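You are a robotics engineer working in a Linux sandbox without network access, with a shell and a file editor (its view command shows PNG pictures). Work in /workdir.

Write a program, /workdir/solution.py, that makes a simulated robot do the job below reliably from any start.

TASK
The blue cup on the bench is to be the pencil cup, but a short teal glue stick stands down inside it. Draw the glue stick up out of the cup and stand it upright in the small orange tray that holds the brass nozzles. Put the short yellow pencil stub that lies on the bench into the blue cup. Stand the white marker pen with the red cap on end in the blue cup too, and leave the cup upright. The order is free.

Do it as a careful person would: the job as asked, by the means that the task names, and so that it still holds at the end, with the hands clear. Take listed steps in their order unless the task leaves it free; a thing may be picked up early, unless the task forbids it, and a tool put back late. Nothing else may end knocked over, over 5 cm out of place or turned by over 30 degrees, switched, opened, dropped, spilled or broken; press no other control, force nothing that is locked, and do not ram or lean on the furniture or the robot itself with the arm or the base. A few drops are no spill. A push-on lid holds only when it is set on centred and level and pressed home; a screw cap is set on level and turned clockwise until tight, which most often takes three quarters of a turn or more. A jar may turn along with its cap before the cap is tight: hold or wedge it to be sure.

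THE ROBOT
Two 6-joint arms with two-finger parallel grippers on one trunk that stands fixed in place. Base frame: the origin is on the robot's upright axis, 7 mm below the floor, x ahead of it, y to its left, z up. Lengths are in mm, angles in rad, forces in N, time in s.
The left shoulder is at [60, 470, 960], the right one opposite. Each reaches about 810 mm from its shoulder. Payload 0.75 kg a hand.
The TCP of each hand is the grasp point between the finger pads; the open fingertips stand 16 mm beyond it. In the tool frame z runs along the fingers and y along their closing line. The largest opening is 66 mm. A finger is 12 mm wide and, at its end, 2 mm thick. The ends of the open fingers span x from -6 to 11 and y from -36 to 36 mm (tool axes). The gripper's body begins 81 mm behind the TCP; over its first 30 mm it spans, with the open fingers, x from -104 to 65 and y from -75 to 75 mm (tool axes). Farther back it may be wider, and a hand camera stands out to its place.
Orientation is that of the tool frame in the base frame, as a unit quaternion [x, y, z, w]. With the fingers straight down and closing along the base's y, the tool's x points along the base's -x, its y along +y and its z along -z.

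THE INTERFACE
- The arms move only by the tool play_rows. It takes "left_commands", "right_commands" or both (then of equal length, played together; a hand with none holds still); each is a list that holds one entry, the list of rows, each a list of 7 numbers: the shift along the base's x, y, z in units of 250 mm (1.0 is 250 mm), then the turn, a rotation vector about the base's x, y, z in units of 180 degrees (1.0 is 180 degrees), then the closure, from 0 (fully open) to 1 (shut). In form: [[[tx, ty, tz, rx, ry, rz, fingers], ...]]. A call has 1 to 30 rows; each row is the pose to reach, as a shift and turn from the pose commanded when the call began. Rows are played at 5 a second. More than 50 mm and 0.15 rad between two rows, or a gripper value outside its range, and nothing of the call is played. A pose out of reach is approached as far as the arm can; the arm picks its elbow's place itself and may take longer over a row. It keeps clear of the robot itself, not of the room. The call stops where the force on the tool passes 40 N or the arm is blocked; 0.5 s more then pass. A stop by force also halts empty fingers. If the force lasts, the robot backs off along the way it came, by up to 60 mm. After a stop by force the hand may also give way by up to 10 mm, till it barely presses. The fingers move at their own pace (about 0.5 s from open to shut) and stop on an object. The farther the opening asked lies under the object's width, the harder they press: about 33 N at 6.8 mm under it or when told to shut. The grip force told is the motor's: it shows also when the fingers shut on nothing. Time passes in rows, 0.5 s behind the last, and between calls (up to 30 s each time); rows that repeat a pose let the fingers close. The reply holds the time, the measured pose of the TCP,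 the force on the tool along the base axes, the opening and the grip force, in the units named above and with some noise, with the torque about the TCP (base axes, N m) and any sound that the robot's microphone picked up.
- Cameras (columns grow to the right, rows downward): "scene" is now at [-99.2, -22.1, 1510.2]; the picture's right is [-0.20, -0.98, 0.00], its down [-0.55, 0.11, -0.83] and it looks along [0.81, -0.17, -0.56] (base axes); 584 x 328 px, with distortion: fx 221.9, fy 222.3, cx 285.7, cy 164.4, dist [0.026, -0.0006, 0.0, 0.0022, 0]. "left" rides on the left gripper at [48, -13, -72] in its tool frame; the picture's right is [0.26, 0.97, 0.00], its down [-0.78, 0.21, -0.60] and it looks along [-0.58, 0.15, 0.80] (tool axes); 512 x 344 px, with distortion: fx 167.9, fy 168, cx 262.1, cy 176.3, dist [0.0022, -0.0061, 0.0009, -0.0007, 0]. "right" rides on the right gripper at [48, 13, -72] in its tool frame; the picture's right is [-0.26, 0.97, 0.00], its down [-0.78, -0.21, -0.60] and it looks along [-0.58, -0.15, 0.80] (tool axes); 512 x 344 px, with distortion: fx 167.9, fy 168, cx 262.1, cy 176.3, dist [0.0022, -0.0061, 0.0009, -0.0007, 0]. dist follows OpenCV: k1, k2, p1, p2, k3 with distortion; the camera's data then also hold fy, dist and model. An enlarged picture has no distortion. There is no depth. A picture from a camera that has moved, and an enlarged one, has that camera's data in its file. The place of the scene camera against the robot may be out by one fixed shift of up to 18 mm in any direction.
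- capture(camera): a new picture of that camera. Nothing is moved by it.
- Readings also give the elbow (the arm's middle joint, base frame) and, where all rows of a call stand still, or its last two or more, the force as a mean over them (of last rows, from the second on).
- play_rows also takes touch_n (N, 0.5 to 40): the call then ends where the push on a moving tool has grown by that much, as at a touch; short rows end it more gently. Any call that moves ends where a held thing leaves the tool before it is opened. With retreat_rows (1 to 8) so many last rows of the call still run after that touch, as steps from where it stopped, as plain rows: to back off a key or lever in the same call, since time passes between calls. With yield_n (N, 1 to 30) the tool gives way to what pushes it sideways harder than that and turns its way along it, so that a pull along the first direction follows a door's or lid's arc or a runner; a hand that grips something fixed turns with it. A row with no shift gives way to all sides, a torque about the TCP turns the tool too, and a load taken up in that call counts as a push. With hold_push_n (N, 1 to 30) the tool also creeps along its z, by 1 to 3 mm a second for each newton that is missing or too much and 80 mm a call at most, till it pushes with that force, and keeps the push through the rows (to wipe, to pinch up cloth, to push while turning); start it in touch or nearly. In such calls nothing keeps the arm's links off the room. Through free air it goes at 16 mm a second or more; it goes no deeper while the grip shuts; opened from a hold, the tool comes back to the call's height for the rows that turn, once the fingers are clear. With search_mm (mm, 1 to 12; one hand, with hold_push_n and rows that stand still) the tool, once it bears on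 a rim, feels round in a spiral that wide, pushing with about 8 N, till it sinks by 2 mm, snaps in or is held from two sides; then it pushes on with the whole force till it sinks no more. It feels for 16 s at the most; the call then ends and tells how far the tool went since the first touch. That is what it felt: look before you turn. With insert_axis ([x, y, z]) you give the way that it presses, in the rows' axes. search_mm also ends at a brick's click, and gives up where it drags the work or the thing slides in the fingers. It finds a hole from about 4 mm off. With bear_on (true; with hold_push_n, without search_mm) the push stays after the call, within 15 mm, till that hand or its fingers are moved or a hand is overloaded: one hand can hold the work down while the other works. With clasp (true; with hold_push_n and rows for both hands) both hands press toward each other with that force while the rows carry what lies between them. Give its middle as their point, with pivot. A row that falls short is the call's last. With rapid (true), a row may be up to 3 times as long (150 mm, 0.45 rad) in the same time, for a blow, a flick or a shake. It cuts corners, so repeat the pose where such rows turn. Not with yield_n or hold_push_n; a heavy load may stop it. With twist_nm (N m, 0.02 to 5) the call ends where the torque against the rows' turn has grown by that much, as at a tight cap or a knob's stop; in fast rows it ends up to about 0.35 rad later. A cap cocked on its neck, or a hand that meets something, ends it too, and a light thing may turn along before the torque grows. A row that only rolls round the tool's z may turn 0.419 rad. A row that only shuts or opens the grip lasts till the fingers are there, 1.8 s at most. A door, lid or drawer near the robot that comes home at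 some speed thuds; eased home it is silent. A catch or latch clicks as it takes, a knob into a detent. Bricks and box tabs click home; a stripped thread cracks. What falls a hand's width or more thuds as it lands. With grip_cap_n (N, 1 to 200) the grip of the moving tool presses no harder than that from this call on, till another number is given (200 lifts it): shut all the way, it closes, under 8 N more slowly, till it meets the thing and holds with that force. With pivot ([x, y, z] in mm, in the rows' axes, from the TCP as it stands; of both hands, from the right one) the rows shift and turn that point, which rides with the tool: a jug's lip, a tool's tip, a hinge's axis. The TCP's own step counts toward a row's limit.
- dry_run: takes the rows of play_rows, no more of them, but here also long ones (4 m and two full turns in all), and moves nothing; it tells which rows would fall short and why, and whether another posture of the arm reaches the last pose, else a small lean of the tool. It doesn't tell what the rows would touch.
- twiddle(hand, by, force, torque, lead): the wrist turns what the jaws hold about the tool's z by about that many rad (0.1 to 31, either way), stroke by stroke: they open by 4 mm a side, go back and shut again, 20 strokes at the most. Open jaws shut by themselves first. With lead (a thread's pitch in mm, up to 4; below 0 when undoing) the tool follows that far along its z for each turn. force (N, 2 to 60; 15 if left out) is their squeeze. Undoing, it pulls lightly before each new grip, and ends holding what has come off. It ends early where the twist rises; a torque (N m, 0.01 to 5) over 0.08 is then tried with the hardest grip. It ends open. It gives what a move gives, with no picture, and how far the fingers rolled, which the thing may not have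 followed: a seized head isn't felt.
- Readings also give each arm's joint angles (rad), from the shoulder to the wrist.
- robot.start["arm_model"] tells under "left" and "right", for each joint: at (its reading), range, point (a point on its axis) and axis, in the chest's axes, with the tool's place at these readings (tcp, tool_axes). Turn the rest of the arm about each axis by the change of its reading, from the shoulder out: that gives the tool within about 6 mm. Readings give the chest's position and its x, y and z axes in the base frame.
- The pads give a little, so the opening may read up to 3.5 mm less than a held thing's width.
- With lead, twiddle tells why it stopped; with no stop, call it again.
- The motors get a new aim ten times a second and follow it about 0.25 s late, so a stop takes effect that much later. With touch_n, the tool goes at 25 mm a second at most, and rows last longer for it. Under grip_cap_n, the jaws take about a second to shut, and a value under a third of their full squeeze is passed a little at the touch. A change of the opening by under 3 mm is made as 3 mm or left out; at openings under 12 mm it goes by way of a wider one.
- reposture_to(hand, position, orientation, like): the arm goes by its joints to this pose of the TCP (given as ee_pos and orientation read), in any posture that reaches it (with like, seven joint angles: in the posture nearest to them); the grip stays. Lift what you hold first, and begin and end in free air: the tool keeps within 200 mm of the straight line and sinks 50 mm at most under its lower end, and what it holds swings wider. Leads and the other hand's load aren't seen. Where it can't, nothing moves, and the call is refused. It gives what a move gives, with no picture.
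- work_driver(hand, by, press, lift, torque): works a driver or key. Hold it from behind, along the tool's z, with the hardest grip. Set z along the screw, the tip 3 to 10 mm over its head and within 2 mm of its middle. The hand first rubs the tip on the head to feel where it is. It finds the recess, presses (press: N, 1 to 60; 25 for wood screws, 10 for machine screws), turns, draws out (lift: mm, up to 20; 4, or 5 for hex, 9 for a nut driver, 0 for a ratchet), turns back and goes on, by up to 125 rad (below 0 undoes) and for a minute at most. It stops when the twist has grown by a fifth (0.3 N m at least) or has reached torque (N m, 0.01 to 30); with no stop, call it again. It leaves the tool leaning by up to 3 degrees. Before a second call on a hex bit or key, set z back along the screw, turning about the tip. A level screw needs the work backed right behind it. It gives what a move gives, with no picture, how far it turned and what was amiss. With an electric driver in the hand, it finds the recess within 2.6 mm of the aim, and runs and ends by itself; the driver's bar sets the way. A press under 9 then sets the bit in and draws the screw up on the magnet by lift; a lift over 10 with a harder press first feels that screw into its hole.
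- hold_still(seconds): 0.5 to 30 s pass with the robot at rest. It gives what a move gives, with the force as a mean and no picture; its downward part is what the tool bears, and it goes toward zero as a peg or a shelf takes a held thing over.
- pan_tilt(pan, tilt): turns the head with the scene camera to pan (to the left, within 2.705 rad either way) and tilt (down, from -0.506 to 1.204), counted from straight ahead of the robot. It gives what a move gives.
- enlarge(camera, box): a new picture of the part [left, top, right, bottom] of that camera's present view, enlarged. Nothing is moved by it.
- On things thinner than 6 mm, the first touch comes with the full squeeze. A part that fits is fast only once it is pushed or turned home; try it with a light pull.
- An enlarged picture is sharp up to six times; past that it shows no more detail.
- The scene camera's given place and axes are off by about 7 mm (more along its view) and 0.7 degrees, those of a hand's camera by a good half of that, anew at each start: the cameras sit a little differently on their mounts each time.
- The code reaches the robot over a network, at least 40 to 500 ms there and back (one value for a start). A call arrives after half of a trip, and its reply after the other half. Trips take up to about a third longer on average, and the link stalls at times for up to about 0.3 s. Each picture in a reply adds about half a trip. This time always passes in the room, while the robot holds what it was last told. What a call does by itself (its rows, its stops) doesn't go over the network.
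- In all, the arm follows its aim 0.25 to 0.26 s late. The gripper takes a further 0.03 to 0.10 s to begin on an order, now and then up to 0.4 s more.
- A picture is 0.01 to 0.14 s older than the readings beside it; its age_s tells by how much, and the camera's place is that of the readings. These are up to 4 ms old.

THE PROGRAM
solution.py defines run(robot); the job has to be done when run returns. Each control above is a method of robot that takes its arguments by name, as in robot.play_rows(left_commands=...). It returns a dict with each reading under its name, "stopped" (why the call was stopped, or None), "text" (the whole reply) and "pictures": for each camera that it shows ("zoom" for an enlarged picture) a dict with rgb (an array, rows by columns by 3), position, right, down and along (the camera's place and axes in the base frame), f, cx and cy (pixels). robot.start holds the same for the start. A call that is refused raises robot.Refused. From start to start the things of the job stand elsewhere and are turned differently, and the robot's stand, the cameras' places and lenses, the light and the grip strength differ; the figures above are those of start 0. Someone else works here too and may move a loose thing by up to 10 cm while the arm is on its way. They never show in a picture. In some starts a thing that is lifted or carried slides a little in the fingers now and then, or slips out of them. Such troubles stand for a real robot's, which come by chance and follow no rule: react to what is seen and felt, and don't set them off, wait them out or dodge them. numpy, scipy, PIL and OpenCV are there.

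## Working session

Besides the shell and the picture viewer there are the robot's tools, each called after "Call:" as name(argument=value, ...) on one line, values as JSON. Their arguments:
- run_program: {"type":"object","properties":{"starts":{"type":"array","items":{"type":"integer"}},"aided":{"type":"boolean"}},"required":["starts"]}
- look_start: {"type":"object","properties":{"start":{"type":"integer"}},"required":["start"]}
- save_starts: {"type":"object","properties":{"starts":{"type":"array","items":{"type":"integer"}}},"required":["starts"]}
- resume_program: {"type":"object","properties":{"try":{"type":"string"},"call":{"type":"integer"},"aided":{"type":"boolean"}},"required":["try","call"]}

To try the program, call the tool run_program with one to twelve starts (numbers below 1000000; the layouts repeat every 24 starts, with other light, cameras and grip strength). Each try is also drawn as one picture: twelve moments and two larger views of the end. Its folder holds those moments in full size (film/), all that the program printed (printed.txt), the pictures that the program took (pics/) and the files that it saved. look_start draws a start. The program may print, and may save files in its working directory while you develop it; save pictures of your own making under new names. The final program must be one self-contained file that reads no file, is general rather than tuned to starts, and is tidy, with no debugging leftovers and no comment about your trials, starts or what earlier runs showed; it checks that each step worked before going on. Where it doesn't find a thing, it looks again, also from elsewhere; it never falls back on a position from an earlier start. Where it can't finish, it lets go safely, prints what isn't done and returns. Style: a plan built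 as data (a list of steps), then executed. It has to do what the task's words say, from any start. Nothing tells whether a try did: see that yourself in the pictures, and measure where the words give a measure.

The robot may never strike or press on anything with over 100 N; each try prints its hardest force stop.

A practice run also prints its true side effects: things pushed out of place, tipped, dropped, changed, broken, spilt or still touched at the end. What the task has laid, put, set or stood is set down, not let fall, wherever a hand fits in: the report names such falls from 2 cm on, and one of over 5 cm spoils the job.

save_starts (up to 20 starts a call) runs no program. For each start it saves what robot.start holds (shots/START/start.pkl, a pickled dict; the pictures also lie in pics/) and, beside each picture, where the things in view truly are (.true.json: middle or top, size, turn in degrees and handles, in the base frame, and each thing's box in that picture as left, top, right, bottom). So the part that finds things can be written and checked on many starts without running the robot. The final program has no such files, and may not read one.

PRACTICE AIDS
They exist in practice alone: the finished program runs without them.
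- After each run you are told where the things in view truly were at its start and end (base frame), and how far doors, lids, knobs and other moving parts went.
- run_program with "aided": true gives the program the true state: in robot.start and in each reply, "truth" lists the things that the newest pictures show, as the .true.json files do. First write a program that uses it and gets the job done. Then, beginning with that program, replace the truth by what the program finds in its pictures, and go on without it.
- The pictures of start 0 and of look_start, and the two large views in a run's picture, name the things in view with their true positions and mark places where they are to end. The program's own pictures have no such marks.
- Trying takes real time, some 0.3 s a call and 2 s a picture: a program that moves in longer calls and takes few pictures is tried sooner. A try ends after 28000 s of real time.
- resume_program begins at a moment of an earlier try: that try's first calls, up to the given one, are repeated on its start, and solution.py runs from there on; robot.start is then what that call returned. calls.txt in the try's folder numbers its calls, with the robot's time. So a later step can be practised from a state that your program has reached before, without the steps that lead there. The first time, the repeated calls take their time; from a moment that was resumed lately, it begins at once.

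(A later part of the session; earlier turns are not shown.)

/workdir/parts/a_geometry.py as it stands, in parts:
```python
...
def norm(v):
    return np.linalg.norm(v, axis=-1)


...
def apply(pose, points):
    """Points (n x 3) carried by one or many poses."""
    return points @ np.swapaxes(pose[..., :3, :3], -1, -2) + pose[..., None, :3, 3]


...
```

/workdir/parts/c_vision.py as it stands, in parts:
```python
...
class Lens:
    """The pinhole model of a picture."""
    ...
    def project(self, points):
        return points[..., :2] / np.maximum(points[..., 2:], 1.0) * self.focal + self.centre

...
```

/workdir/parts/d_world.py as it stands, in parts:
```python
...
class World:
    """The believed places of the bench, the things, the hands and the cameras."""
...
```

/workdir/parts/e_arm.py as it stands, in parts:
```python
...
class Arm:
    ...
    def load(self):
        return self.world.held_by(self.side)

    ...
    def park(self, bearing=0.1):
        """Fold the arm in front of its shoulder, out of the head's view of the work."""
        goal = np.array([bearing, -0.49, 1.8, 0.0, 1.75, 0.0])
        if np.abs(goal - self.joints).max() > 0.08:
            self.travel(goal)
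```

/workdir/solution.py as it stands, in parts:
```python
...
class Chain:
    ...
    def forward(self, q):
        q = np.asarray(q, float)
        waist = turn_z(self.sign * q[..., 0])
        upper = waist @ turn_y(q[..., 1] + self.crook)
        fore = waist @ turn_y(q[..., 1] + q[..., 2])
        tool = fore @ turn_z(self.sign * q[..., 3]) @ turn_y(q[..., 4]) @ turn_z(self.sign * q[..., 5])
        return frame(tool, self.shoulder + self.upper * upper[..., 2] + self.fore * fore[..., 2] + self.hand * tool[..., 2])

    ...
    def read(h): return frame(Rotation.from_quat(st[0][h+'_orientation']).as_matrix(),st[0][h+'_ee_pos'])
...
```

```bash
cd /workdir && cat parts/e_arm.py; cat dev/util.py dev/logwrap.py; sed -n 1,60p dev/vis0.py
```

```text
# -------------------------------------------------------------------------------------------------------- arms

class Dropped(Trouble):
    """The held thing has left the fingers."""


class Arm:
    """Drives one arm. The commands lead the soft joints by their sag and their friction."""
    FRICTION = np.array([2.6, 10.5, 5.3, 2.2, 2.8, 4.0]) / 1000
    SOFTNESS = np.array([1, 1, 0.52, 0.55, 0.55, 1.75]) / 1000
    CLOSE_ENOUGH = np.array([1.0, 1.2, 2.0, 4.0, 4.0, 8.0]) / 1000

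    def __init__(self, robot, world, side):
        self.robot, self.world, self.side, self.chain = robot, world, side, world.chains[side]
        self.command = self.chain.forward(self.joints - self.sag(self.joints))
        self.closure = 1 - min(self.opening / FULL_OPENING, 1)
        self.heading = np.zeros(6)    # the way each joint last went
        self.trim = np.zeros(6)       # what the model of sag and friction has lately missed

    @property
    def joints(self):
        return self.world.joints[self.side]

    @property
    def opening(self):
        return self.world.openings[self.side]

    @property
    def tool(self):
        return self.world.tool(self.side)

    @property
    def load(self):
        return self.world.held_by(self.side)

    def sag(self, joints):
        q = joints + 1e-4 * np.eye(7, 6)
        tool = self.chain.forward(q)
        energy = (15.5 * np.cos(q[:, 1] + self.chain.crook) + 8.4 * np.cos(q[:, 1] + q[:, 2])
                  + 13.0 * tool[:, 2, 2] - 2.1 * tool[:, 2, 0])
        return (energy[6] - energy[:6]) * 1e4 * self.SOFTNESS

    def lead(self, joints):
        sag = self.sag(joints)
        return self.trim - sag + 0.92 * self.heading * (self.FRICTION + 0.36 * np.abs(sag))

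    def play(self, poses):
        """Send commanded poses as rows. False if the robot stopped on the way."""
        queue = []
        for start, end in zip([self.command, *poses], poses):
            step = max(norm(end[:3, 3] - start[:3, 3]) / 48, norm(rotvec_of(end[:3, :3] @ start[:3, :3].T)) / 0.145)
            queue += list(between(start, end, np.linspace(0, 1, int(step) + 2)[1:]))
        while queue:
            batch, queue = queue[:20], queue[20:]
            rows = [np.r_[(pose[:3, 3] - self.command[:3, 3]) / 250,
                          rotvec_of(pose[:3, :3] @ self.command[:3, :3].T) / np.pi, self.closure].tolist()
                    for pose in batch]
            reply = self.robot.play_rows(**{self.side + "_commands": [rows]})
            self.world.read(reply)
            self.command = batch[-1]
            if reply["stopped"]:
                self.resume_after(reply["stopped"])
                return False
        return True

    def resume_after(self, reason):
        """After a stop, work out where the commanded pose has been left."""
        at_measured = "measured" in reason
        self.command = self.chain.forward(self.joints + (0 if at_measured else self.lead(self.joints)))

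    def check_load(self):
        thing = self.load
        if thing is not None and self.opening < thing.half_x:
            self.world.forget(thing)
            raise Dropped(f"the {thing.name} slipped out of the fingers")

    def follow(self, path, learn=True):
        """Take the joints along a path of readings. The friction alone can stop a call, so it is taken up again."""
        for _ in range(4):
            commands, last = [], self.joints
            for joints in path:
                moving = np.abs(joints - last) > self.CLOSE_ENOUGH
                self.heading = np.where(moving, np.sign(joints - last), self.heading)
                if not commands:
                    commands.append(last + self.lead(last))
                last = np.where(moving, joints, last)
                commands.append(last + self.lead(last))
            arrived = self.play(self.chain.forward(np.array(commands + commands[-1:])))
            self.check_load()
            if arrived:
                if learn:
                    self.trim += 0.7 * np.clip(last - self.joints, -0.03, 0.03)
                return
            path = path[min(np.argmin(norm(path - self.joints)) + 1, len(path) - 1):]
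        raise Trouble(f"the {self.side} arm is held up")

    def line(self, *poses, pace=12.0, learn=True):
        """Move the tool straight through true poses, by about pace a row."""
        way = []
        for start, end in zip([self.tool, *poses], poses):
            length = norm(end[:3, 3] - start[:3, 3]) + 150 * norm(rotvec_of(end[:3, :3] @ start[:3, :3].T))
            way += list(between(start, end, np.linspace(0, 1, int(length / pace) + 2)[1:]))
        path = self.world.joints_for(self.side, np.array(way))
        path = np.unwrap(np.vstack([self.joints, path]), axis=0)[1:]
        self.follow(np.clip(path, *self.chain.range.T), learn)

    def settle(self, pose, within=1.2):
        """Go to a true pose and correct until the tool is there."""
        for _ in range(6):
            self.line(pose)
            if norm(self.tool[:3, 3] - pose[:3, 3]) < within:
                return
        if norm(self.tool[:3, 3] - pose[:3, 3]) > 5:
            raise Trouble(f"the {self.side} hand doesn't get to its place")

    def grip(self, opening):
        self.closure = float(np.clip(1 - opening / FULL_OPENING, 0, 1))
        self.play([self.command] * 3)

    def body(self, opening=None):
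        """Points on the hand, in the tool frame."""
        return np.concatenate(hand_parts(self.side, self.opening if opening is None else opening))

    def travel(self, goal):
        """Go to joint readings on an arc that keeps the hand and its load clear of the things and the bench."""
        world, load, points = self.world, self.load, self.body()
        if load is not None:
            points = np.concatenate([points, apply(inv(self.tool) @ world.pose(load), load.hull[::3])])
        lifts = np.arange(0, 0.62, 0.03)
        path = np.linspace(self.joints, goal, 25)
        tools = world.tool(self.side, (path[:, None] - np.outer(lifts, np.eye(6)[1])).reshape(-1, 6))
        swept = apply(tools, points).reshape(len(path), len(lifts), -1, 3)
        room = np.minimum(world.distance(swept, [load]), swept[..., 2] - world.bench() - 20).min(axis=-1)
        gone = np.r_[0, np.cumsum(norm(np.diff(swept[:, 0], axis=0)).max(axis=-1))]
        wanted = np.minimum(30, np.minimum(room[0, 0] + 0.3 * gone, room[-1, 0] + 0.3 * (gone[-1] - gone)) - 0.1)
        lift = lifts[np.argmax(room >= np.minimum(wanted, room.max(axis=1))[:, None], axis=1)]
        path[:, 1] -= np.minimum(np.maximum.accumulate(lift), np.maximum.accumulate(lift[::-1])[::-1])
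        poses = self.chain.forward(path)
        turns = norm(rotvec_of(poses[1:, :3, :3] @ np.swapaxes(poses[:-1, :3, :3], 1, 2)))
        rows = np.r_[0, np.cumsum(np.maximum(norm(np.diff(poses[:, :3, 3], axis=0)) / 22, turns / 0.11) + 1e-6)]
        speed = np.minimum(1, 0.35 * (1 + np.arange(int(rows[-1]) + 3)))
        marks = np.cumsum(np.minimum(speed, speed[::-1]))
        self.follow(np.array([np.interp(marks * rows[-1] / marks[-1], rows, joint) for joint in path.T]).T)

    def travel_to(self, pose):
        self.travel(self.world.joints_for(self.side, pose))

    def park(self, bearing=0.1):
        """Fold the arm in front of its shoulder, out of the head's view of the work."""
        goal = np.array([bearing, -0.49, 1.8, 0.0, 1.75, 0.0])
        if np.abs(goal - self.joints).max() > 0.08:
            self.travel(goal)
import pickle, numpy as np, cv2
def load(d):
    L=pickle.load(open(f'{d}/log.pkl','rb'))
    for n,kw,r in L:
        for p in r['pictures'].values(): p['rgb']=cv2.imdecode(np.frombuffer(p['rgb'],np.uint8),1)
    return L
def sheet(ims,cols,out='/tmp/a.png',scale=1):
    ims=[cv2.resize(i,None,fx=scale,fy=scale,interpolation=cv2.INTER_AREA if scale<1 else cv2.INTER_CUBIC) if scale!=1 else i for i in ims]
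    ims=[np.dstack([i]*3) if i.ndim==2 else i for i in ims]
    h=max(i.shape[0] for i in ims);w=max(i.shape[1] for i in ims)
    W=np.zeros((h*((len(ims)+cols-1)//cols),w*cols,3),np.uint8)
    for k,i in enumerate(ims): W[h*(k//cols):h*(k//cols)+i.shape[0],w*(k%cols):w*(k%cols)+i.shape[1]]=i
    cv2.imwrite(out,W[...,::-1])
def truth(L):
    T={}
    for n,kw,r in L:
        for t in r.get('truth',[]):
            if 'size' in t and 'centre' in t: T.setdefault(t['name'],t)
    return T
import sys; sys.path.insert(0,'parts')
def joint_trace(L,h):
    from kin import Chain,frame,turn,Rotation
    ch=Chain(L[0][2],h)
    rd=lambda r:frame(Rotation.from_quat(r[h+'_orientation']).as_matrix(),r[h+'_ee_pos'])
    cmd=rd(L[0][2]); out=[]
    for n,kw,r in L:
        if n=='play_rows' and h+'_commands' in kw and 'refused' not in r:
            rows=np.array(kw[h+'_commands'][0])
            path=frame(turn(rows[:,3:6]*np.pi)@cmd[:3,:3],cmd[:3,3]+rows[:,:3]*250); cmd=path[-1]
            if r['stopped']: cmd=rd(r)
            out.append((ch.inverse(path),np.array(r[h+'_joint angles'])[[0,1,3,4,5,6]],r,kw))
    return ch,out


import pickle as _pickle, time as _time, traceback as _tb
class _Logged:
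    def __init__(self, robot):
        self._r = robot; self.start = robot.start; self.Refused = robot.Refused
        self.log = [('start', {}, self._pack(robot.start))]
    def _pack(self, r):
        r = dict(r); r['pictures'] = {k: dict(p, rgb=cv2.imencode('.png', p['rgb'])[1].tobytes()) for k, p in r.get('pictures', {}).items()}
        return r
    def __getattr__(self, name):
        def f(**kw):
            try:
                r = getattr(self._r, name)(**kw)
            except self._r.Refused as e:
                self.log.append((name, kw, {'refused': str(e), 'pictures': {}})); raise
            self.log.append((name, kw, self._pack(r)))
            return r
        return f
_run = run
def run(robot):
    w = _Logged(robot)
    globals()['_LOG'] = w.log
    try:
        _run(w)
    finally:
        _pickle.dump(w.log, open('log.pkl', 'wb'))
from util import *
from kin import *
def lathe(prof,n=48):
    a=np.arange(n)*2*np.pi/n
    return np.array([[r*np.cos(t),r*np.sin(t),z] for r,z in prof for t in a])
def slab(hx,hy,r,zs,n=5):
    a=np.linspace(0,np.pi/2,n)
    return np.array([[sx*(hx-r+(r-i)*np.cos(t)),sy*(hy-r+(r-i)*np.sin(t)),z] for i,z in zs for sx in(-1,1) for sy in(-1,1) for t in a])
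class View:
    def __init__(s,p):
        s.f=np.array([p['f'],p.get('fy',p['f'])]); s.c=np.array([p['cx'],p['cy']])
        rgb=p['rgb']
        if 'dist' in p:
            rgb=cv2.undistort(rgb,np.array([[s.f[0],0,s.c[0]],[0,s.f[1],s.c[1]],[0,0,1]]),np.array(p['dist'],float))
        s.rgb=rgb; s.pose=frame(Rotation.from_matrix(np.array([p['right'],p['down'],p['along']]).T).as_matrix(),p['position'])
        im=cv2.GaussianBlur(rgb.astype(np.float32),(0,0),0.8)
        hsv=cv2.cvtColor(im,cv2.COLOR_RGB2HSV)
        m=(hsv[...,0]>20)&(hsv[...,0]<60)&(hsv[...,1]>.25)&(hsv[...,1]<.7)&(hsv[...,2]>80)
        s.wood=np.median(im[m],axis=0)
        l=np.log((im+6)/(s.wood+6))
        s.u=l[...,0]-l[...,1]; s.v=l[...,2]-l[...,1]; s.l=l[...,1]
        w=unit(s.wood); s.feat=im-0.75*(im@w)[...,None]*w
        u,v,l=s.u,s.v,s.l
        s.mask=dict(cup=(u<-.42)&(v>.15),tray=(u>.3)&(v<.3),pencil=(v<-.22)&(u<.05),marker=((u>.4)&(v>-.1))|((v>.2)&(l>-.2)&(u>-.4)))
        s.mask['glue']=s.mask['cup']
    def px(s,pc): return pc[...,:2]/pc[...,2:]*s.f+s.c
def apply(T,p): return p@T[:3,:3].T+T[:3,3]
def outline(view,T,pts,n=60):
    pc=apply(T,pts)
    if pc[:,2].min()<15: return None
    uv=view.px(pc); idx=cv2.convexHull(uv.astype(np.float32),returnPoints=False)[:,0]
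    a,b=idx,np.roll(idx,-1); seg=uv[b]-uv[a]; ln=np.linalg.norm(seg,axis=1); cum=np.r_[0,np.cumsum(ln)]
    n=int(min(n,cum[-1]/2.5))+1
    at=(np.arange(n)+.5)*cum[-1]/n; k=np.searchsorted(cum,at)-1; t=((at-cum[k])/ln[k])[:,None]
    P=pts[a[k]]*(1-t)+pts[b[k]]*t
    nrm=np.c_[seg[k,1],-seg[k,0]]/ln[k,None]
    return P,nrm
def sample(img,uv): return cv2.remap(img,uv[...,0].astype(np.float32),uv[...,1].astype(np.float32),cv2.INTER_LINEAR,borderMode=cv2.BORDER_REPLICATE)
def edges(view,name,uv,nrm,r,block=None):
    t=np.arange(-r-3,r+3.01,.5); g=uv[:,None]+t[None,:,None]*nrm[:,None]
    F=sample(view.feat,g); M=sample(view.mask[name].astype(np.float32),g)
    G=np.linalg.norm(F[:,8:-4]-F[:,4:-8],axis=2)
    gate=np.clip(np.maximum(M[:,:-12],M[:,3:-9])-M[:,12:],0,1)
    sc=G*gate*np.exp(-.5*(t[6:-6]/r)**2)
    peak=np.zeros_like(sc,bool); peak[:,1:-1]=(G[:,1:-1]>=G[:,:-2])&(G[:,1:-1]>G[:,2:])
    sc=sc*peak; k=np.clip(sc.argmax(1),1,sc.shape[1]-2); i=np.arange(len(k))
    a,b,c=G[i,k-1],G[i,k],G[i,k+1]
    d=t[6:-6][k]+.25*(a-c)/np.minimum(a-2*b+c,-1e-6)
    hit=uv+d[:,None]*nrm
    ok=(sc[i,k]>3)&(hit>4).all(1)&(hit<np.array(view.rgb.shape[1::-1])-5).all(1)
    if block is not None: ok&=sample(block,hit[:,None])[:,0]==0
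    return hit,ok
SH=dict(cup=lathe([(32,0),(34,2),(37.5,74),(37,75)]),tray=slab(50,40,6,[(1,0),(0,1),(0,24.5),(.5,25)]),
  marker=lathe([(7.5,-67.5),(8.5,-66.5),(9,20),(9,63),(6.5,67.5)],24),pencil=slab(3.3,6.5,1.5,[(0,-31.5),(0,31.5)],2))
NAMES=dict(cup='printed cup',tray='screw tray',marker='marker pen',pencil='carpenter pencil',glue='glue stick')
def true_poses(T):
    o={}
    for k,n in NAMES.items():
        t=T[n]; c=np.array(t['centre']); y=np.radians(t['yaw']); z=(T['printed cup']['foot_top_z'][0]+T['printed cup']['centre'][2]-37.6+T['screw tray']['centre'][2]-12.5)/3
        if k in('cup','tray'): o[k]=frame(turn_z(y),[c[0],c[1],z])
```

```bash
cd /workdir && ls shots/0 shots/0/pics && python3 -c "
import json
d=json.load(open('shots/0/pics/000_scene.true.json'))
print(type(d)); 
for t in (d if isinstance(d,list) else d.get('things',d)): print(t)
" | cut -c1-330; sed -n 60,80p dev/vis0.py; cat dev/calib_run.py
```

```text
shots/0:
pics
start.pkl

shots/0/pics:
000_left.json
000_left.png
000_left.true.json
000_right.json
000_right.png
000_right.true.json
000_scene.json
000_scene.png
000_scene.true.json
<class 'dict'>
{'name': 'glue stick', 'centre': [531.0, 19.0, 925.0], 'size': [25.0, 24.0, 97.0], 'yaw': -132.0, 'tilt': 0, 'foot_top_z': [876.0, 973.0], 'box': [237, 188, 246, 202]}
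{'name': 'screw tray', 'top': [539.0, 292.0, 870.0], 'size': [90.0, 70.0], 'yaw': 125.0}
{'name': 'carpenter pencil', 'centre': [502.0, 121.0, 871.0], 'size': [13.0, 63.0, 7.0], 'yaw': -121.0, 'tilt': 0, 'foot_top_z': [867.0, 874.0], 'box': [210, 212, 223, 226]}
{'name': 'printed cup', 'centre': [531.0, 19.0, 905.0], 'size': [76.0, 74.0, 75.0], 'yaw': -132.0, 'tilt': 0, 'foot_top_z': [867.0, 942.0], 'box': [232, 188, 252, 216]}
{'name': 'marker pen', 'centre': [629.0, -151.0, 876.0], 'size': [135.0, 20.0, 18.0], 'yaw': 36.0, 'tilt': 0, 'foot_top_z': [867.0, 885.0], 'box': [275, 184, 290, 194]}
{'name': 'screw tray', 'centre': [539.0, 292.0, 880.0], 'size': [100.0, 80.0, 25.0], 'yaw': 125.0, 'tilt': 0, 'foot_top_z': [867.0, 892.0], 'box': [150, 205, 187, 231]}
{'name': 'ball bearing', 'centre': [627.0, 108.0, 871.0], 'size': [22.0, 22.0, 7.0], 'yaw': -132.0, 'tilt': 0, 'foot_top_z': [867.0, 874.0], 'box': [219, 193, 224, 198]}
        if k in('cup','tray'): o[k]=frame(turn_z(y),[c[0],c[1],z])
        elif k=='glue': o[k]=frame(np.eye(3),c)
        elif k=='marker': o[k]=frame(turn_z(y)@turn_y(np.pi/2),[c[0],c[1],z+9])
        else: o[k]=frame(turn_z(y+np.pi/2)@turn_y(np.pi/2),[c[0],c[1],z+3.3])
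    return o
def twist(x): return frame(turn(x[3:]),x[:3])

def run(robot):
    st=[robot.start]
    ch={h:Chain(robot.start,h) for h in ('left','right')}
    def read(h): return frame(Rotation.from_quat(st[0][h+'_orientation']).as_matrix(),st[0][h+'_ee_pos'])
    cmd={h:read(h) for h in ch}; grip={h:0 for h in ch}
    def play(h,path):
        for i in range(0,len(path),20):
            seg=path[i:i+20]
            rows=[[float(x) for x in list((P[:3,3]-cmd[h][:3,3])/250)+list(rotvec_of(P[:3,:3]@cmd[h][:3,:3].T)/np.pi)+[grip[h]]] for P in seg]
            st[0]=robot.play_rows(**{h+'_commands':[rows]})
            cmd[h]=seg[-1]
            if st[0]['stopped']: print('STOP',st[0]['stopped']); cmd[h]=read(h); return
    def move(h,P):
        q0=ch[h].inverse(cmd[h]);q1=ch[h].inverse(P)
        for n in range(1,100):
            path=ch[h].forward(q0+np.outer(np.linspace(0,1,n+1),q1-q0))
            d=np.linalg.norm(np.diff(path[:,:3,3],axis=0),axis=1).max()
            a=np.linalg.norm(rotvec_of(path[1:,:3,:3]@np.swapaxes(path[:-1,:3,:3],1,2)),axis=1).max()
            if d<35 and a<0.13: break
        play(h,list(path[1:])+[path[-1]])
        q=np.array(st[0][h+'_joint angles'])[ch[h].live]
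        print(h,np.round(q1,2),'dq',np.round((q-q1)*1000),'dp',np.round(read(h)[:3,3]-P[:3,3],1),st[0][h+'_force'])
    def proj(c,p):
        d=np.array(p)-c['position']; z=d@c['along']
        return c['cx']+c['f']*(d@c['right'])/z, c['cy']+c['f']*(d@c['down'])/z
    def ori(h,p,tilt,roll=0,side=0):
        d=np.array(p)-ch[h].shoulder; az=np.arctan2(d[1],d[0])
        return turn_z(az)@turn([np.radians(side),0,0])@turn_y(np.pi-np.radians(tilt))@turn_z(np.radians(roll))
    park={h:frame(ori(h,[260,y,1130],0),[260,y,1130]) for h,y in (('left',440),('right',-440))}
    for h in ch: move(h,park[h])
    st[0]=robot.pan_tilt(pan=0.05,tilt=0.8)
    r=robot.capture(camera='scene'); c=r['pictures']['scene']
    T={t['name']:t for t in robot.start['truth']+r['truth'] if 'centre' in t}
    def zoom(p,w):
        u,v=proj(c,p); w=w*c['f']/220
        robot.enlarge(camera='scene',box=[int(u-w),int(v-w*.56),int(u+w),int(v+w*.56)])
    zoom(np.array(T['printed cup']['centre'])+[-30,20,-30],125)
    for n in ['printed cup','screw tray','marker pen','carpenter pencil']: zoom(T[n]['centre'],45)
    rng=np.random.default_rng(int(T['printed cup']['centre'][0]*7+T['printed cup']['centre'][1]+1000))
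    cup=np.array(T['printed cup']['centre'])
    for h in ch:
        k=0
        while k<14:
            aim=cup+rng.normal(0,1,3)*[40,50,0]+[0,50 if h=='left' else -30,0]
            R=ori(h,aim,rng.uniform(0,50),rng.uniform(-170,170) if k%2 else rng.uniform(-30,30),rng.uniform(-30,30))
            camdir=R@[-0.3,0,0.95]
            p=aim-camdir*rng.uniform(130,260)
            P=frame(R,p); q=ch[h].inverse(P)
            if p[2]<cup[2]+140 or p[0]>560 or q[2]<0.5 or (q<ch[h].range[:,0]+.1).any() or (q>ch[h].range[:,1]-.1).any() or q[4]<0.4: continue
            move(h,P); robot.capture(camera=h); k+=1
        p=cup+[-110,0,130]
        move(h,frame(ori(h,p,10),p))
        for g in (0,0.5,1):
            grip[h]=g; play(h,[cmd[h]]*3); robot.enlarge(camera=h,box=[160,90,360,224])
        grip[h]=0
        move(h,park[h])
```

View /workdir/start0/pics/000_scene.png

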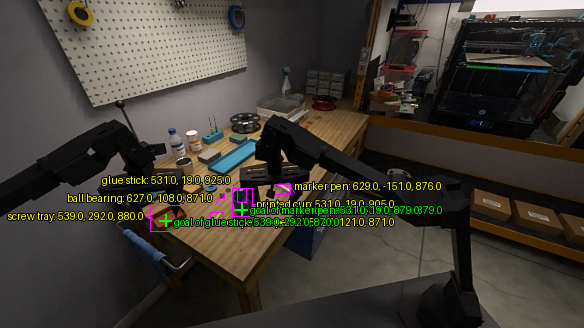

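```bash
cd /workdir && cat > dev/collect.py <<'EOF'


def run(robot):
    world = World(robot.start)
    arms = {s: Arm(robot, world, s) for s in SIDES}
    for arm in arms.values():
        arm.park()
    r = robot.capture(camera='scene'); c = r['pictures']['scene']
    T = {t['name']: t for t in robot.start['truth'] + r['truth'] if 'centre' in t}
    d = np.array(T['printed cup']['centre']) - c['position']
    robot.pan_tilt(pan=float(np.arctan2(d[1], d[0])), tilt=float(np.arctan2(-d[2], norm(d[:2]))))
    r = robot.capture(camera='scene'); c = r['pictures']['scene']
    T.update({t['name']: t for t in r['truth'] if 'centre' in t})
    lens = Lens(c)
    def zoom(p, w):
        u, v = lens.project(apply(inv(lens.told_pose), np.array([p]))[0]); w = w * c['f'] / 220
        robot.enlarge(camera='scene', box=[int(u - w), int(v - w * .56), int(u + w), int(v + w * .56)])
    zoom(np.array(T['printed cup']['centre']) + [-30, 0, -30], 135)
    for n in ['printed cup', 'screw tray', 'marker pen', 'carpenter pencil']:
        if n in T: zoom(T[n]['centre'], 48)
    print(np.round([a.joints for a in arms.values()], 3).tolist())
EOF
cat > build.sh <<'EOF'
#!/bin/bash
# ./build.sh        -> final solution.py ; ./build.sh dev -> with logging and overlays
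cd /workdir
if [ "$1" = dev ]; then cat parts/[a-z]_*.py dev/hooks.py dev/logwrap.py > solution.py; else cat parts/[a-z]_*.py > solution.py; fi
cat parts/[a-z]_*.py > dev/sol.py
python3 -c "import ast;ast.parse(open('solution.py').read())" && wc -l solution.py
EOF
chmod +x build.sh; cat parts/[a-e]_*.py dev/collect.py dev/logwrap.py > solution.py
python3 - <<'EOF'
import pickle,sys,numpy as np
sys.path.insert(0,'/workdir')
import solution as S
st=pickle.load(open('/workdir/shots/0/start.pkl','rb'))
w=S.World(st)
class R:
    def play_rows(s,**k): print(np.round(list(k.values())[0][0],3)); raise SystemExit
a=S.Arm(R(),w,'right'); print(a.joints, a.chain.upper,a.chain.fore,a.chain.hand,a.chain.range, a.chain.forward(np.array([0.1, -0.49, 1.8, 0.0, 1.75, 0.0]))); a.park()
EOF
```

```text
[ 1.05912016e+00  4.04326883e-01  7.73451671e-01 -1.76859510e-03
  1.97895804e+00  1.05843045e+00] 305.83202906170567 300.0651096012331 199.7238844004392 [[-3.05433  3.05433]
 [-1.81514  1.22173]
 [ 0.03491  3.10669]
 [-3.05433  3.05433]
 [-1.8326   2.19911]
 [-3.05433  3.05433]] [[-9.91693951e-01 -9.98334166e-02  8.10949805e-02  2.76642624e+02]
 [-9.95012874e-02  9.95004165e-01  8.13663827e-03 -4.48083300e+02]
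 [-8.15021518e-02  0.00000000e+00 -9.96673166e-01  1.13090914e+03]
 [ 0.00000000e+00  0.00000000e+00  0.00000000e+00  1.00000000e+00]]
[[-3.000e-03 -1.300e-02  2.000e-02  3.000e-03 -1.000e-03  0.000e+00
   0.000e+00]
 [ 1.200e-02 -3.900e-02  2.700e-02  2.000e-03 -1.000e-03  1.000e-03
   0.000e+00]
 [ 4.700e-02 -8.200e-02  3.900e-02  4.000e-03 -3.000e-03  2.000e-03
   0.000e+00]
 [ 8.800e-02 -1.530e-01  5.600e-02  5.000e-03 -4.000e-03  3.000e-03
   0.000e+00]
 [ 1.260e-01 -2.260e-01  7.100e-02  6.000e-03 -5.000e-03  5.000e-03
   0.000e+00]
 [ 1.580e-01 -3.010e-01  8.400e-02  6.000e-03 -6.000e-03  6.000e-03
   0.000e+00]
 [ 1.860e-01 -3.790e-01  9.600e-02  7.000e-03 -7.000e-03  8.000e-03
   0.000e+00]
 [ 2.090e-01 -4.590e-01  1.060e-01  8.000e-03 -9.000e-03  9.000e-03
   0.000e+00]
 [ 2.270e-01 -5.400e-01  1.140e-01  8.000e-03 -1.000e-02  1.100e-02
   0.000e+00]
 [ 2.390e-01 -6.220e-01  1.190e-01  8.000e-03 -1.200e-02  1.200e-02
   0.000e+00]
 [ 2.450e-01 -7.050e-01  1.230e-01  8.000e-03 -1.300e-02  1.400e-02
   0.000e+00]
 [ 2.460e-01 -7.890e-01  1.240e-01  8.000e-03 -1.500e-02  1.600e-02
   0.000e+00]
 [ 2.410e-01 -8.720e-01  1.230e-01  8.000e-03 -1.700e-02  1.700e-02
   0.000e+00]
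 [ 2.290e-01 -9.550e-01  1.180e-01  8.000e-03 -1.800e-02  1.900e-02
   0.000e+00]
 [ 2.120e-01 -1.036e+00  1.110e-01  7.000e-03 -2.000e-02  2.100e-02
   0.000e+00]
 [ 1.880e-01 -1.116e+00  1.010e-01  6.000e-03 -2.200e-02  2.300e-02
   0.000e+00]
 [ 1.590e-01 -1.193e+00  8.700e-02  6.000e-03 -2.400e-02  2.400e-02
   0.000e+00]
 [ 1.240e-01 -1.267e+00  7.000e-02  4.000e-03 -2.600e-02  2.600e-02
   0.000e+00]
 [ 8.300e-02 -1.337e+00  4.900e-02  3.000e-03 -2.800e-02  2.800e-02
   0.000e+00]
 [ 3.700e-02 -1.403e+00  2.400e-02  1.000e-03 -3.000e-02  3.000e-02
   0.000e+00]]
```

Call:
run_program(starts=[24,25,26,27,28,29,30,31,32,33,34,35], aided=true)

```text
start 24: the program ran to its end; ended at 15 s after 11 calls; force stops 0; side effects: none; picture: runs/006_start24/film.png
truly, at the start (base frame, mm): glue stick middle [531.0, 18.0, 925.0], turned -133.0 degrees; screw tray top [539.0, 292.0, 870.0], turned 125.0 degrees; carpenter pencil middle [502.0, 121.0, 871.0], turned -121.0 degrees; printed cup middle [531.0, 18.0, 905.0], turned -133.0 degrees; marker pen middle [629.0, -151.0, 876.0], turned 36.0 degrees; screw tray middle [539.0, 292.0, 880.0], turned 125.0 degrees; ball bearing middle [627.0, 107.0, 871.0], turned -133.0 degrees
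truly, at the end (base frame, mm): glue stick middle [531.0, 18.0, 925.0], turned -133.0 degrees; screw tray top [539.0, 292.0, 870.0], turned 125.0 degrees; carpenter pencil middle [502.0, 121.0, 871.0], turned -121.0 degrees; printed cup middle [531.0, 18.0, 905.0], turned -133.0 degrees; marker pen middle [629.0, -151.0, 876.0], turned 36.0 degrees; brass nozzle middle [538.0, 306.0, 875.0], turned 115.0 degrees; screw tray middle [539.0, 292.0, 880.0], turned 125.0 degrees; brass nozzle middle [553.0, 286.0, 875.0], turned 115.0 degrees
[[0.099, -0.486, 1.8, -0.004, 1.751, 0.0], [0.102, -0.487, 1.798, -0.0, 1.749, 0.002]]

start 25: the program ran to its end; ended at 18 s after 12 calls; force stops 0; side effects: none; picture: runs/006_start25/film.png
truly, at the start (base frame, mm): glue stick middle [525.0, -45.0, 915.0], turned -131.0 degrees; screw tray top [496.0, 184.0, 861.0], turned -123.0 degrees; carpenter pencil middle [398.0, 53.0, 861.0], turned -53.0 degrees; printed cup middle [525.0, -45.0, 896.0], turned -131.0 degrees; marker pen middle [646.0, -197.0, 867.0], turned 117.0 degrees; screw tray middle [496.0, 184.0, 870.0], turned -123.0 degrees; ball bearing middle [618.0, 47.0, 861.0], turned -131.0 degrees
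truly, at the end (base frame, mm): glue stick middle [525.0, -45.0, 915.0], turned -131.0 degrees; screw tray top [496.0, 184.0, 861.0], turned -123.0 degrees; carpenter pencil middle [398.0, 53.0, 861.0], turned -53.0 degrees; printed cup middle [525.0, -45.0, 896.0], turned -131.0 degrees; marker pen middle [646.0, -197.0, 867.0], turned 117.0 degrees; brass nozzle middle [496.0, 199.0, 866.0], turned -133.0 degrees; brass nozzle middle [483.0, 178.0, 866.0], turned -133.0 degrees; screw tray middle [496.0, 184.0, 870.0], turned -123.0 degrees; press ram middle [694.0, 337.0, 1021.0], slid to -0.0 (shut 0.0, open 62.0)
truly, parts that move: press ram slides from 0 (shut) to 62 (open) mm: -0 at the start, -0 to -0 on the way, -0 at the end
[[0.107, -0.491, 1.798, -0.001, 1.754, 0.009], [0.1, -0.49, 1.804, 0.0, 1.75, -0.002]]

start 26: the program ran to its end; ended at 16 s after 12 calls; force stops 0; side effects: none; picture: runs/006_start26/film.png
truly, at the start (base frame, mm): glue stick middle [536.0, 27.0, 909.0], turned -132.0 degrees; screw tray top [479.0, 129.0, 855.0], turned -22.0 degrees; carpenter pencil middle [409.0, 172.0, 855.0], turned 140.0 degrees; printed cup middle [536.0, 27.0, 889.0], turned -132.0 degrees; marker pen middle [542.0, -167.0, 861.0], turned 175.0 degrees; screw tray middle [479.0, 129.0, 864.0], turned -22.0 degrees; ball bearing middle [631.0, 116.0, 855.0], turned -132.0 degrees
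truly, at the end (base frame, mm): glue stick middle [536.0, 27.0, 909.0], turned -132.0 degrees; screw tray top [479.0, 129.0, 855.0], turned -22.0 degrees; carpenter pencil middle [409.0, 172.0, 855.0], turned 140.0 degrees; printed cup middle [536.0, 27.0, 889.0], turned -132.0 degrees; marker pen middle [542.0, -167.0, 861.0], turned 175.0 degrees
[[0.1, -0.486, 1.795, 0.0, 1.754, 0.0], [0.102, -0.493, 1.798, -0.0, 1.754, 0.003]]

start 27: the program ran to its end; ended at 12 s after 11 calls; force stops 0; side effects: none; picture: runs/006_start27/film.png
truly, at the start (base frame, mm): glue stick middle [505.0, -32.0, 913.0], turned -137.0 degrees; screw tray top [480.0, 138.0, 858.0], turned 98.0 degrees; carpenter pencil middle [321.0, 11.0, 859.0], turned 19.0 degrees; printed cup middle [505.0, -32.0, 893.0], turned -137.0 degrees; marker pen middle [612.0, -243.0, 864.0], turned -166.0 degrees; screw tray middle [480.0, 138.0, 868.0], turned 98.0 degrees; ball bearing middle [606.0, 50.0, 859.0], turned -137.0 degrees
truly, at the end (base frame, mm): glue stick middle [505.0, -32.0, 913.0], turned -137.0 degrees; screw tray top [480.0, 138.0, 858.0], turned 98.0 degrees; carpenter pencil middle [321.0, 11.0, 859.0], turned 19.0 degrees; printed cup middle [505.0, -32.0, 893.0], turned -137.0 degrees; marker pen middle [612.0, -243.0, 864.0], turned -166.0 degrees
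[[0.098, -0.493, 1.801, -0.002, 1.748, -0.004], [0.106, -0.489, 1.796, 0.002, 1.755, 0.004]]

start 28: the program ran to its end; ended at 15 s after 12 calls; force stops 0; side effects: none; picture: runs/006_start28/film.png
truly, at the start (base frame, mm): glue stick middle [522.0, 30.0, 910.0], turned -134.0 degrees; screw tray top [522.0, 253.0, 856.0], turned -62.0 degrees; carpenter pencil middle [420.0, 27.0, 856.0], turned -56.0 degrees; printed cup middle [522.0, 30.0, 890.0], turned -134.0 degrees; marker pen middle [624.0, -216.0, 862.0], turned 166.0 degrees; screw tray middle [522.0, 253.0, 865.0], turned -62.0 degrees
truly, at the end (base frame, mm): glue stick middle [522.0, 30.0, 910.0], turned -134.0 degrees; screw tray top [522.0, 253.0, 856.0], turned -62.0 degrees; carpenter pencil middle [420.0, 27.0, 856.0], turned -56.0 degrees; printed cup middle [522.0, 30.0, 890.0], turned -134.0 degrees; marker pen middle [624.0, -216.0, 862.0], turned 166.0 degrees; screw tray middle [522.0, 253.0, 865.0], turned -62.0 degrees
[[0.106, -0.493, 1.805, -0.003, 1.748, 0.006], [0.1, -0.486, 1.796, 0.0, 1.756, -0.002]]

start 29: the program ran to its end; ended at 12 s after 11 calls; force stops 0; side effects: none; picture: runs/006_start29/film.png
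truly, at the start (base frame, mm): glue stick middle [551.0, 20.0, 919.0], turned -95.0 degrees; screw tray top [408.0, 248.0, 864.0], turned -78.0 degrees; carpenter pencil middle [385.0, 143.0, 865.0], turned -10.0 degrees; printed cup middle [551.0, 20.0, 899.0], turned -95.0 degrees; marker pen middle [638.0, -82.0, 870.0], turned -33.0 degrees; brass nozzle middle [403.0, 234.0, 869.0], turned -88.0 degrees; brass nozzle middle [398.0, 259.0, 869.0], turned -88.0 degrees; screw tray middle [408.0, 248.0, 874.0], turned -78.0 degrees; press ram middle [468.0, 429.0, 1024.0], slid to -0.0 (shut 0.0, open 62.0); press lever middle [509.0, 468.0, 1121.0], turned to -0.0 degrees (shut 0.0, open 110.0); sanding block middle [547.0, 301.0, 876.0], turned -95.0 degrees; ball bearing middle [573.0, 148.0, 865.0], turned -95.0 degrees; printed wheel middle [589.0, 217.0, 867.0], turned -95.0 degrees; ball bearing middle [613.0, 145.0, 865.0], turned -95.0 degrees; cleaning cloth middle [296.0, 295.0, 727.0], its own corners [[300.0, 408.0, 648.0], [281.0, 181.0, 656.0], [294.0, 188.0, 656.0], [306.0, 414.0, 663.0]], 9% lying open
truly, at the end (base frame, mm): glue stick middle [551.0, 20.0, 919.0], turned -95.0 degrees; screw tray top [408.0, 248.0, 864.0], turned -78.0 degrees; carpenter pencil middle [385.0, 143.0, 865.0], turned -10.0 degrees; printed cup middle [551.0, 20.0, 899.0], turned -95.0 degrees; marker pen middle [638.0, -82.0, 870.0], turned -33.0 degrees; press ram middle [468.0, 429.0, 1024.0], slid to -0.0 (shut 0.0, open 62.0); press lever middle [509.0, 468.0, 1121.0], turned to -0.0 degrees (shut 0.0, open 110.0); brass nozzle middle [398.0, 259.0, 869.0], turned -88.0 degrees; screw tray middle [408.0, 248.0, 874.0], turned -78.0 degrees; brass nozzle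 middle [403.0, 234.0, 869.0], turned -88.0 degrees; sanding block middle [547.0, 301.0, 876.0], turned -95.0 degrees; cleaning cloth middle [296.0, 295.0, 727.0], its own corners [[300.0, 408.0, 648.0], [281.0, 181.0, 656.0], [294.0, 188.0, 656.0], [306.0, 414.0, 663.0]], 9% lying open; steel cup middle [638.0, 414.0, 891.0], turned -95.0 degrees
truly, parts that move: press ram slides from 0 (shut) to 62 (open) mm: -0 at the start, -0 to -0 on the way, -0 at the end; press lever turns from 0 (shut) to 110 (open) degrees: -0 at the start, -0 to -0 on the way, -0 at the end
[[0.096, -0.492, 1.805, 0.0, 1.753, -0.002], [0.098, -0.488, 1.802, 0.0, 1.752, -0.002]]

start 30: the program ran to its end; ended at 14 s after 12 calls; force stops 0; side effects: none; picture: runs/006_start30/film.png
truly, at the start (base frame, mm): glue stick middle [547.0, 23.0, 927.0], turned -129.0 degrees; screw tray top [538.0, 267.0, 872.0], turned 63.0 degrees; carpenter pencil middle [433.0, 115.0, 873.0], turned -136.0 degrees; printed cup middle [547.0, 23.0, 907.0], turned -129.0 degrees; marker pen middle [567.0, -138.0, 878.0], turned 117.0 degrees; screw tray middle [538.0, 267.0, 882.0], turned 63.0 degrees
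truly, at the end (base frame, mm): glue stick middle [547.0, 23.0, 927.0], turned -129.0 degrees; screw tray top [538.0, 267.0, 872.0], turned 63.0 degrees; carpenter pencil middle [433.0, 115.0, 873.0], turned -136.0 degrees; printed cup middle [547.0, 23.0, 907.0], turned -129.0 degrees; marker pen middle [567.0, -138.0, 878.0], turned 117.0 degrees; screw tray middle [538.0, 267.0, 882.0], turned 63.0 degrees; brass nozzle middle [551.0, 274.0, 877.0], turned 53.0 degrees; brass nozzle middle [539.0, 252.0, 877.0], turned 53.0 degrees; press ram middle [709.0, 408.0, 1032.0], slid to -0.0 (shut 0.0, open 62.0)
truly, parts that move: press ram slides from 0 (shut) to 62 (open) mm: -0 at the start, -0 to -0 on the way, -0 at the end
[[0.106, -0.487, 1.798, -0.0, 1.754, 0.006], [0.106, -0.487, 1.8, 0.002, 1.749, 0.004]]

start 31: the program ran to its end; ended at 11 s after 11 calls; force stops 0; side effects: none; picture: runs/006_start31/film.png
truly, at the start (base frame, mm): glue stick middle [541.0, 64.0, 926.0], turned -134.0 degrees; screw tray top [578.0, 307.0, 872.0], turned -125.0 degrees; carpenter pencil middle [478.0, 137.0, 872.0], turned -9.0 degrees; printed cup middle [541.0, 64.0, 906.0], turned -134.0 degrees; marker pen middle [485.0, 5.0, 878.0], turned -33.0 degrees; screw tray middle [578.0, 307.0, 881.0], turned -125.0 degrees; ball bearing middle [639.0, 151.0, 872.0], turned -134.0 degrees
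truly, at the end (base frame, mm): glue stick middle [541.0, 64.0, 926.0], turned -134.0 degrees; screw tray top [578.0, 307.0, 872.0], turned -125.0 degrees; carpenter pencil middle [478.0, 137.0, 872.0], turned -9.0 degrees; printed cup middle [541.0, 64.0, 906.0], turned -134.0 degrees; marker pen middle [485.0, 5.0, 878.0], turned -33.0 degrees; brass nozzle middle [565.0, 302.0, 877.0], turned -135.0 degrees; brass nozzle middle [579.0, 322.0, 877.0], turned -135.0 degrees; screw tray middle [578.0, 307.0, 881.0], turned -125.0 degrees
[[0.1, -0.489, 1.8, 0.004, 1.754, 0.005], [0.102, -0.484, 1.799, -0.0, 1.751, 0.004]]

start 32: the program ran to its end; ended at 14 s after 11 calls; force stops 0; side effects: none; picture: runs/006_start32/film.png
truly, at the start (base frame, mm): glue stick middle [504.0, -10.0, 926.0], turned -128.0 degrees; screw tray top [450.0, 192.0, 871.0], turned -85.0 degrees; carpenter pencil middle [454.0, -77.0, 872.0], turned 13.0 degrees; printed cup middle [504.0, -10.0, 906.0], turned -128.0 degrees; marker pen middle [511.0, -165.0, 878.0], turned 22.0 degrees; brass nozzle middle [444.0, 179.0, 876.0], turned -95.0 degrees; brass nozzle middle [442.0, 204.0, 876.0], turned -95.0 degrees; screw tray middle [450.0, 192.0, 881.0], turned -85.0 degrees; ball bearing middle [592.0, 86.0, 872.0], turned -128.0 degrees; ball bearing middle [623.0, 61.0, 872.0], turned -128.0 degrees
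truly, at the end (base frame, mm): glue stick middle [504.0, -10.0, 926.0], turned -128.0 degrees; screw tray top [450.0, 192.0, 871.0], turned -85.0 degrees; carpenter pencil middle [454.0, -77.0, 872.0], turned 13.0 degrees; printed cup middle [504.0, -10.0, 906.0], turned -128.0 degrees; marker pen middle [511.0, -165.0, 878.0], turned 22.0 degrees; press ram middle [657.0, 378.0, 1031.0], slid to -0.0 (shut 0.0, open 62.0); screw tray middle [450.0, 192.0, 881.0], turned -85.0 degrees; press lever middle [712.0, 389.0, 1129.0], turned to -0.0 degrees (shut 0.0, open 110.0); cleaning cloth middle [439.0, 360.0, 734.0], its own corners [[504.0, 452.0, 656.0], [365.0, 272.0, 663.0], [379.0, 271.0, 664.0], [513.0, 454.0, 670.0]], 9% lying open
truly, parts that move: press ram slides from 0 (shut) to 62 (open) mm: -0 at the start, -0 to -0 on the way, -0 at the end; press lever turns from 0 (shut) to 110 (open) degrees: -0 at the start, -0 to -0 on the way, -0 at the end
[[0.102, -0.487, 1.793, -0.002, 1.759, -0.001], [0.102, -0.491, 1.797, -0.0, 1.755, 0.002]]

start 33: the program ran to its end; ended at 12 s after 11 calls; force stops 0; side effects: none; picture: runs/006_start33/film.png
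truly, at the start (base frame, mm): glue stick middle [550.0, 89.0, 919.0], turned -132.0 degrees; screw tray top [505.0, 237.0, 864.0], turned 130.0 degrees; carpenter pencil middle [439.0, 186.0, 865.0], turned 60.0 degrees; printed cup middle [550.0, 89.0, 899.0], turned -132.0 degrees; marker pen middle [595.0, -101.0, 870.0], turned -163.0 degrees; screw tray middle [505.0, 237.0, 874.0], turned 130.0 degrees; ball bearing middle [645.0, 178.0, 865.0], turned -132.0 degrees; ball bearing middle [674.0, 151.0, 865.0], turned -132.0 degrees
truly, at the end (base frame, mm): glue stick middle [550.0, 89.0, 919.0], turned -132.0 degrees; screw tray top [505.0, 237.0, 864.0], turned 130.0 degrees; carpenter pencil middle [439.0, 186.0, 865.0], turned 60.0 degrees; printed cup middle [550.0, 89.0, 899.0], turned -132.0 degrees; marker pen middle [595.0, -101.0, 870.0], turned -163.0 degrees; brass nozzle middle [503.0, 252.0, 869.0], turned 120.0 degrees; screw tray middle [505.0, 237.0, 874.0], turned 130.0 degrees; brass nozzle middle [519.0, 232.0, 869.0], turned 120.0 degrees
[[0.1, -0.491, 1.802, 0.0, 1.75, -0.002], [0.096, -0.492, 1.798, 0.004, 1.749, -0.005]]

start 34: the program ran to its end; ended at 12 s after 11 calls; force stops 0; side effects: none; picture: runs/006_start34/film.png
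truly, at the start (base frame, mm): glue stick middle [519.0, -11.0, 917.0], turned -136.0 degrees; screw tray top [579.0, 253.0, 862.0], turned 65.0 degrees; carpenter pencil middle [445.0, 43.0, 863.0], turned -143.0 degrees; printed cup middle [519.0, -11.0, 897.0], turned -136.0 degrees; marker pen middle [620.0, -132.0, 869.0], turned 42.0 degrees; screw tray middle [579.0, 253.0, 872.0], turned 65.0 degrees; ball bearing middle [620.0, 72.0, 863.0], turned -136.0 degrees
truly, at the end (base frame, mm): glue stick middle [519.0, -11.0, 917.0], turned -136.0 degrees; screw tray top [579.0, 253.0, 862.0], turned 65.0 degrees; carpenter pencil middle [445.0, 43.0, 863.0], turned -143.0 degrees; printed cup middle [519.0, -11.0, 897.0], turned -136.0 degrees; marker pen middle [620.0, -132.0, 869.0], turned 42.0 degrees; screw tray middle [579.0, 253.0, 872.0], turned 65.0 degrees
[[0.098, -0.493, 1.802, -0.002, 1.751, -0.004], [0.101, -0.487, 1.798, -0.0, 1.754, 0.005]]

start 35: the program ran to its end; ended at 16 s after 12 calls; force stops 0; side effects: none; picture: runs/006_start35/film.png
truly, at the start (base frame, mm): glue stick middle [519.0, -5.0, 910.0], turned -134.0 degrees; screw tray top [580.0, 292.0, 855.0], turned -159.0 degrees; carpenter pencil middle [467.0, 113.0, 856.0], turned 116.0 degrees; printed cup middle [519.0, -5.0, 890.0], turned -134.0 degrees; marker pen middle [609.0, -254.0, 861.0], turned 11.0 degrees
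truly, at the end (base frame, mm): glue stick middle [519.0, -5.0, 910.0], turned -134.0 degrees; screw tray top [580.0, 292.0, 855.0], turned -159.0 degrees; carpenter pencil middle [467.0, 113.0, 856.0], turned 116.0 degrees; printed cup middle [519.0, -5.0, 890.0], turned -134.0 degrees; marker pen middle [609.0, -254.0, 861.0], turned 11.0 degrees; brass nozzle middle [566.0, 295.0, 860.0], turned -169.0 degrees; screw tray middle [580.0, 292.0, 865.0], turned -159.0 degrees; brass nozzle middle [589.0, 304.0, 860.0], turned -169.0 degrees
[[0.104, -0.494, 1.801, -0.001, 1.749, 0.0], [0.096, -0.49, 1.796, 0.004, 1.753, -0.002]]
```

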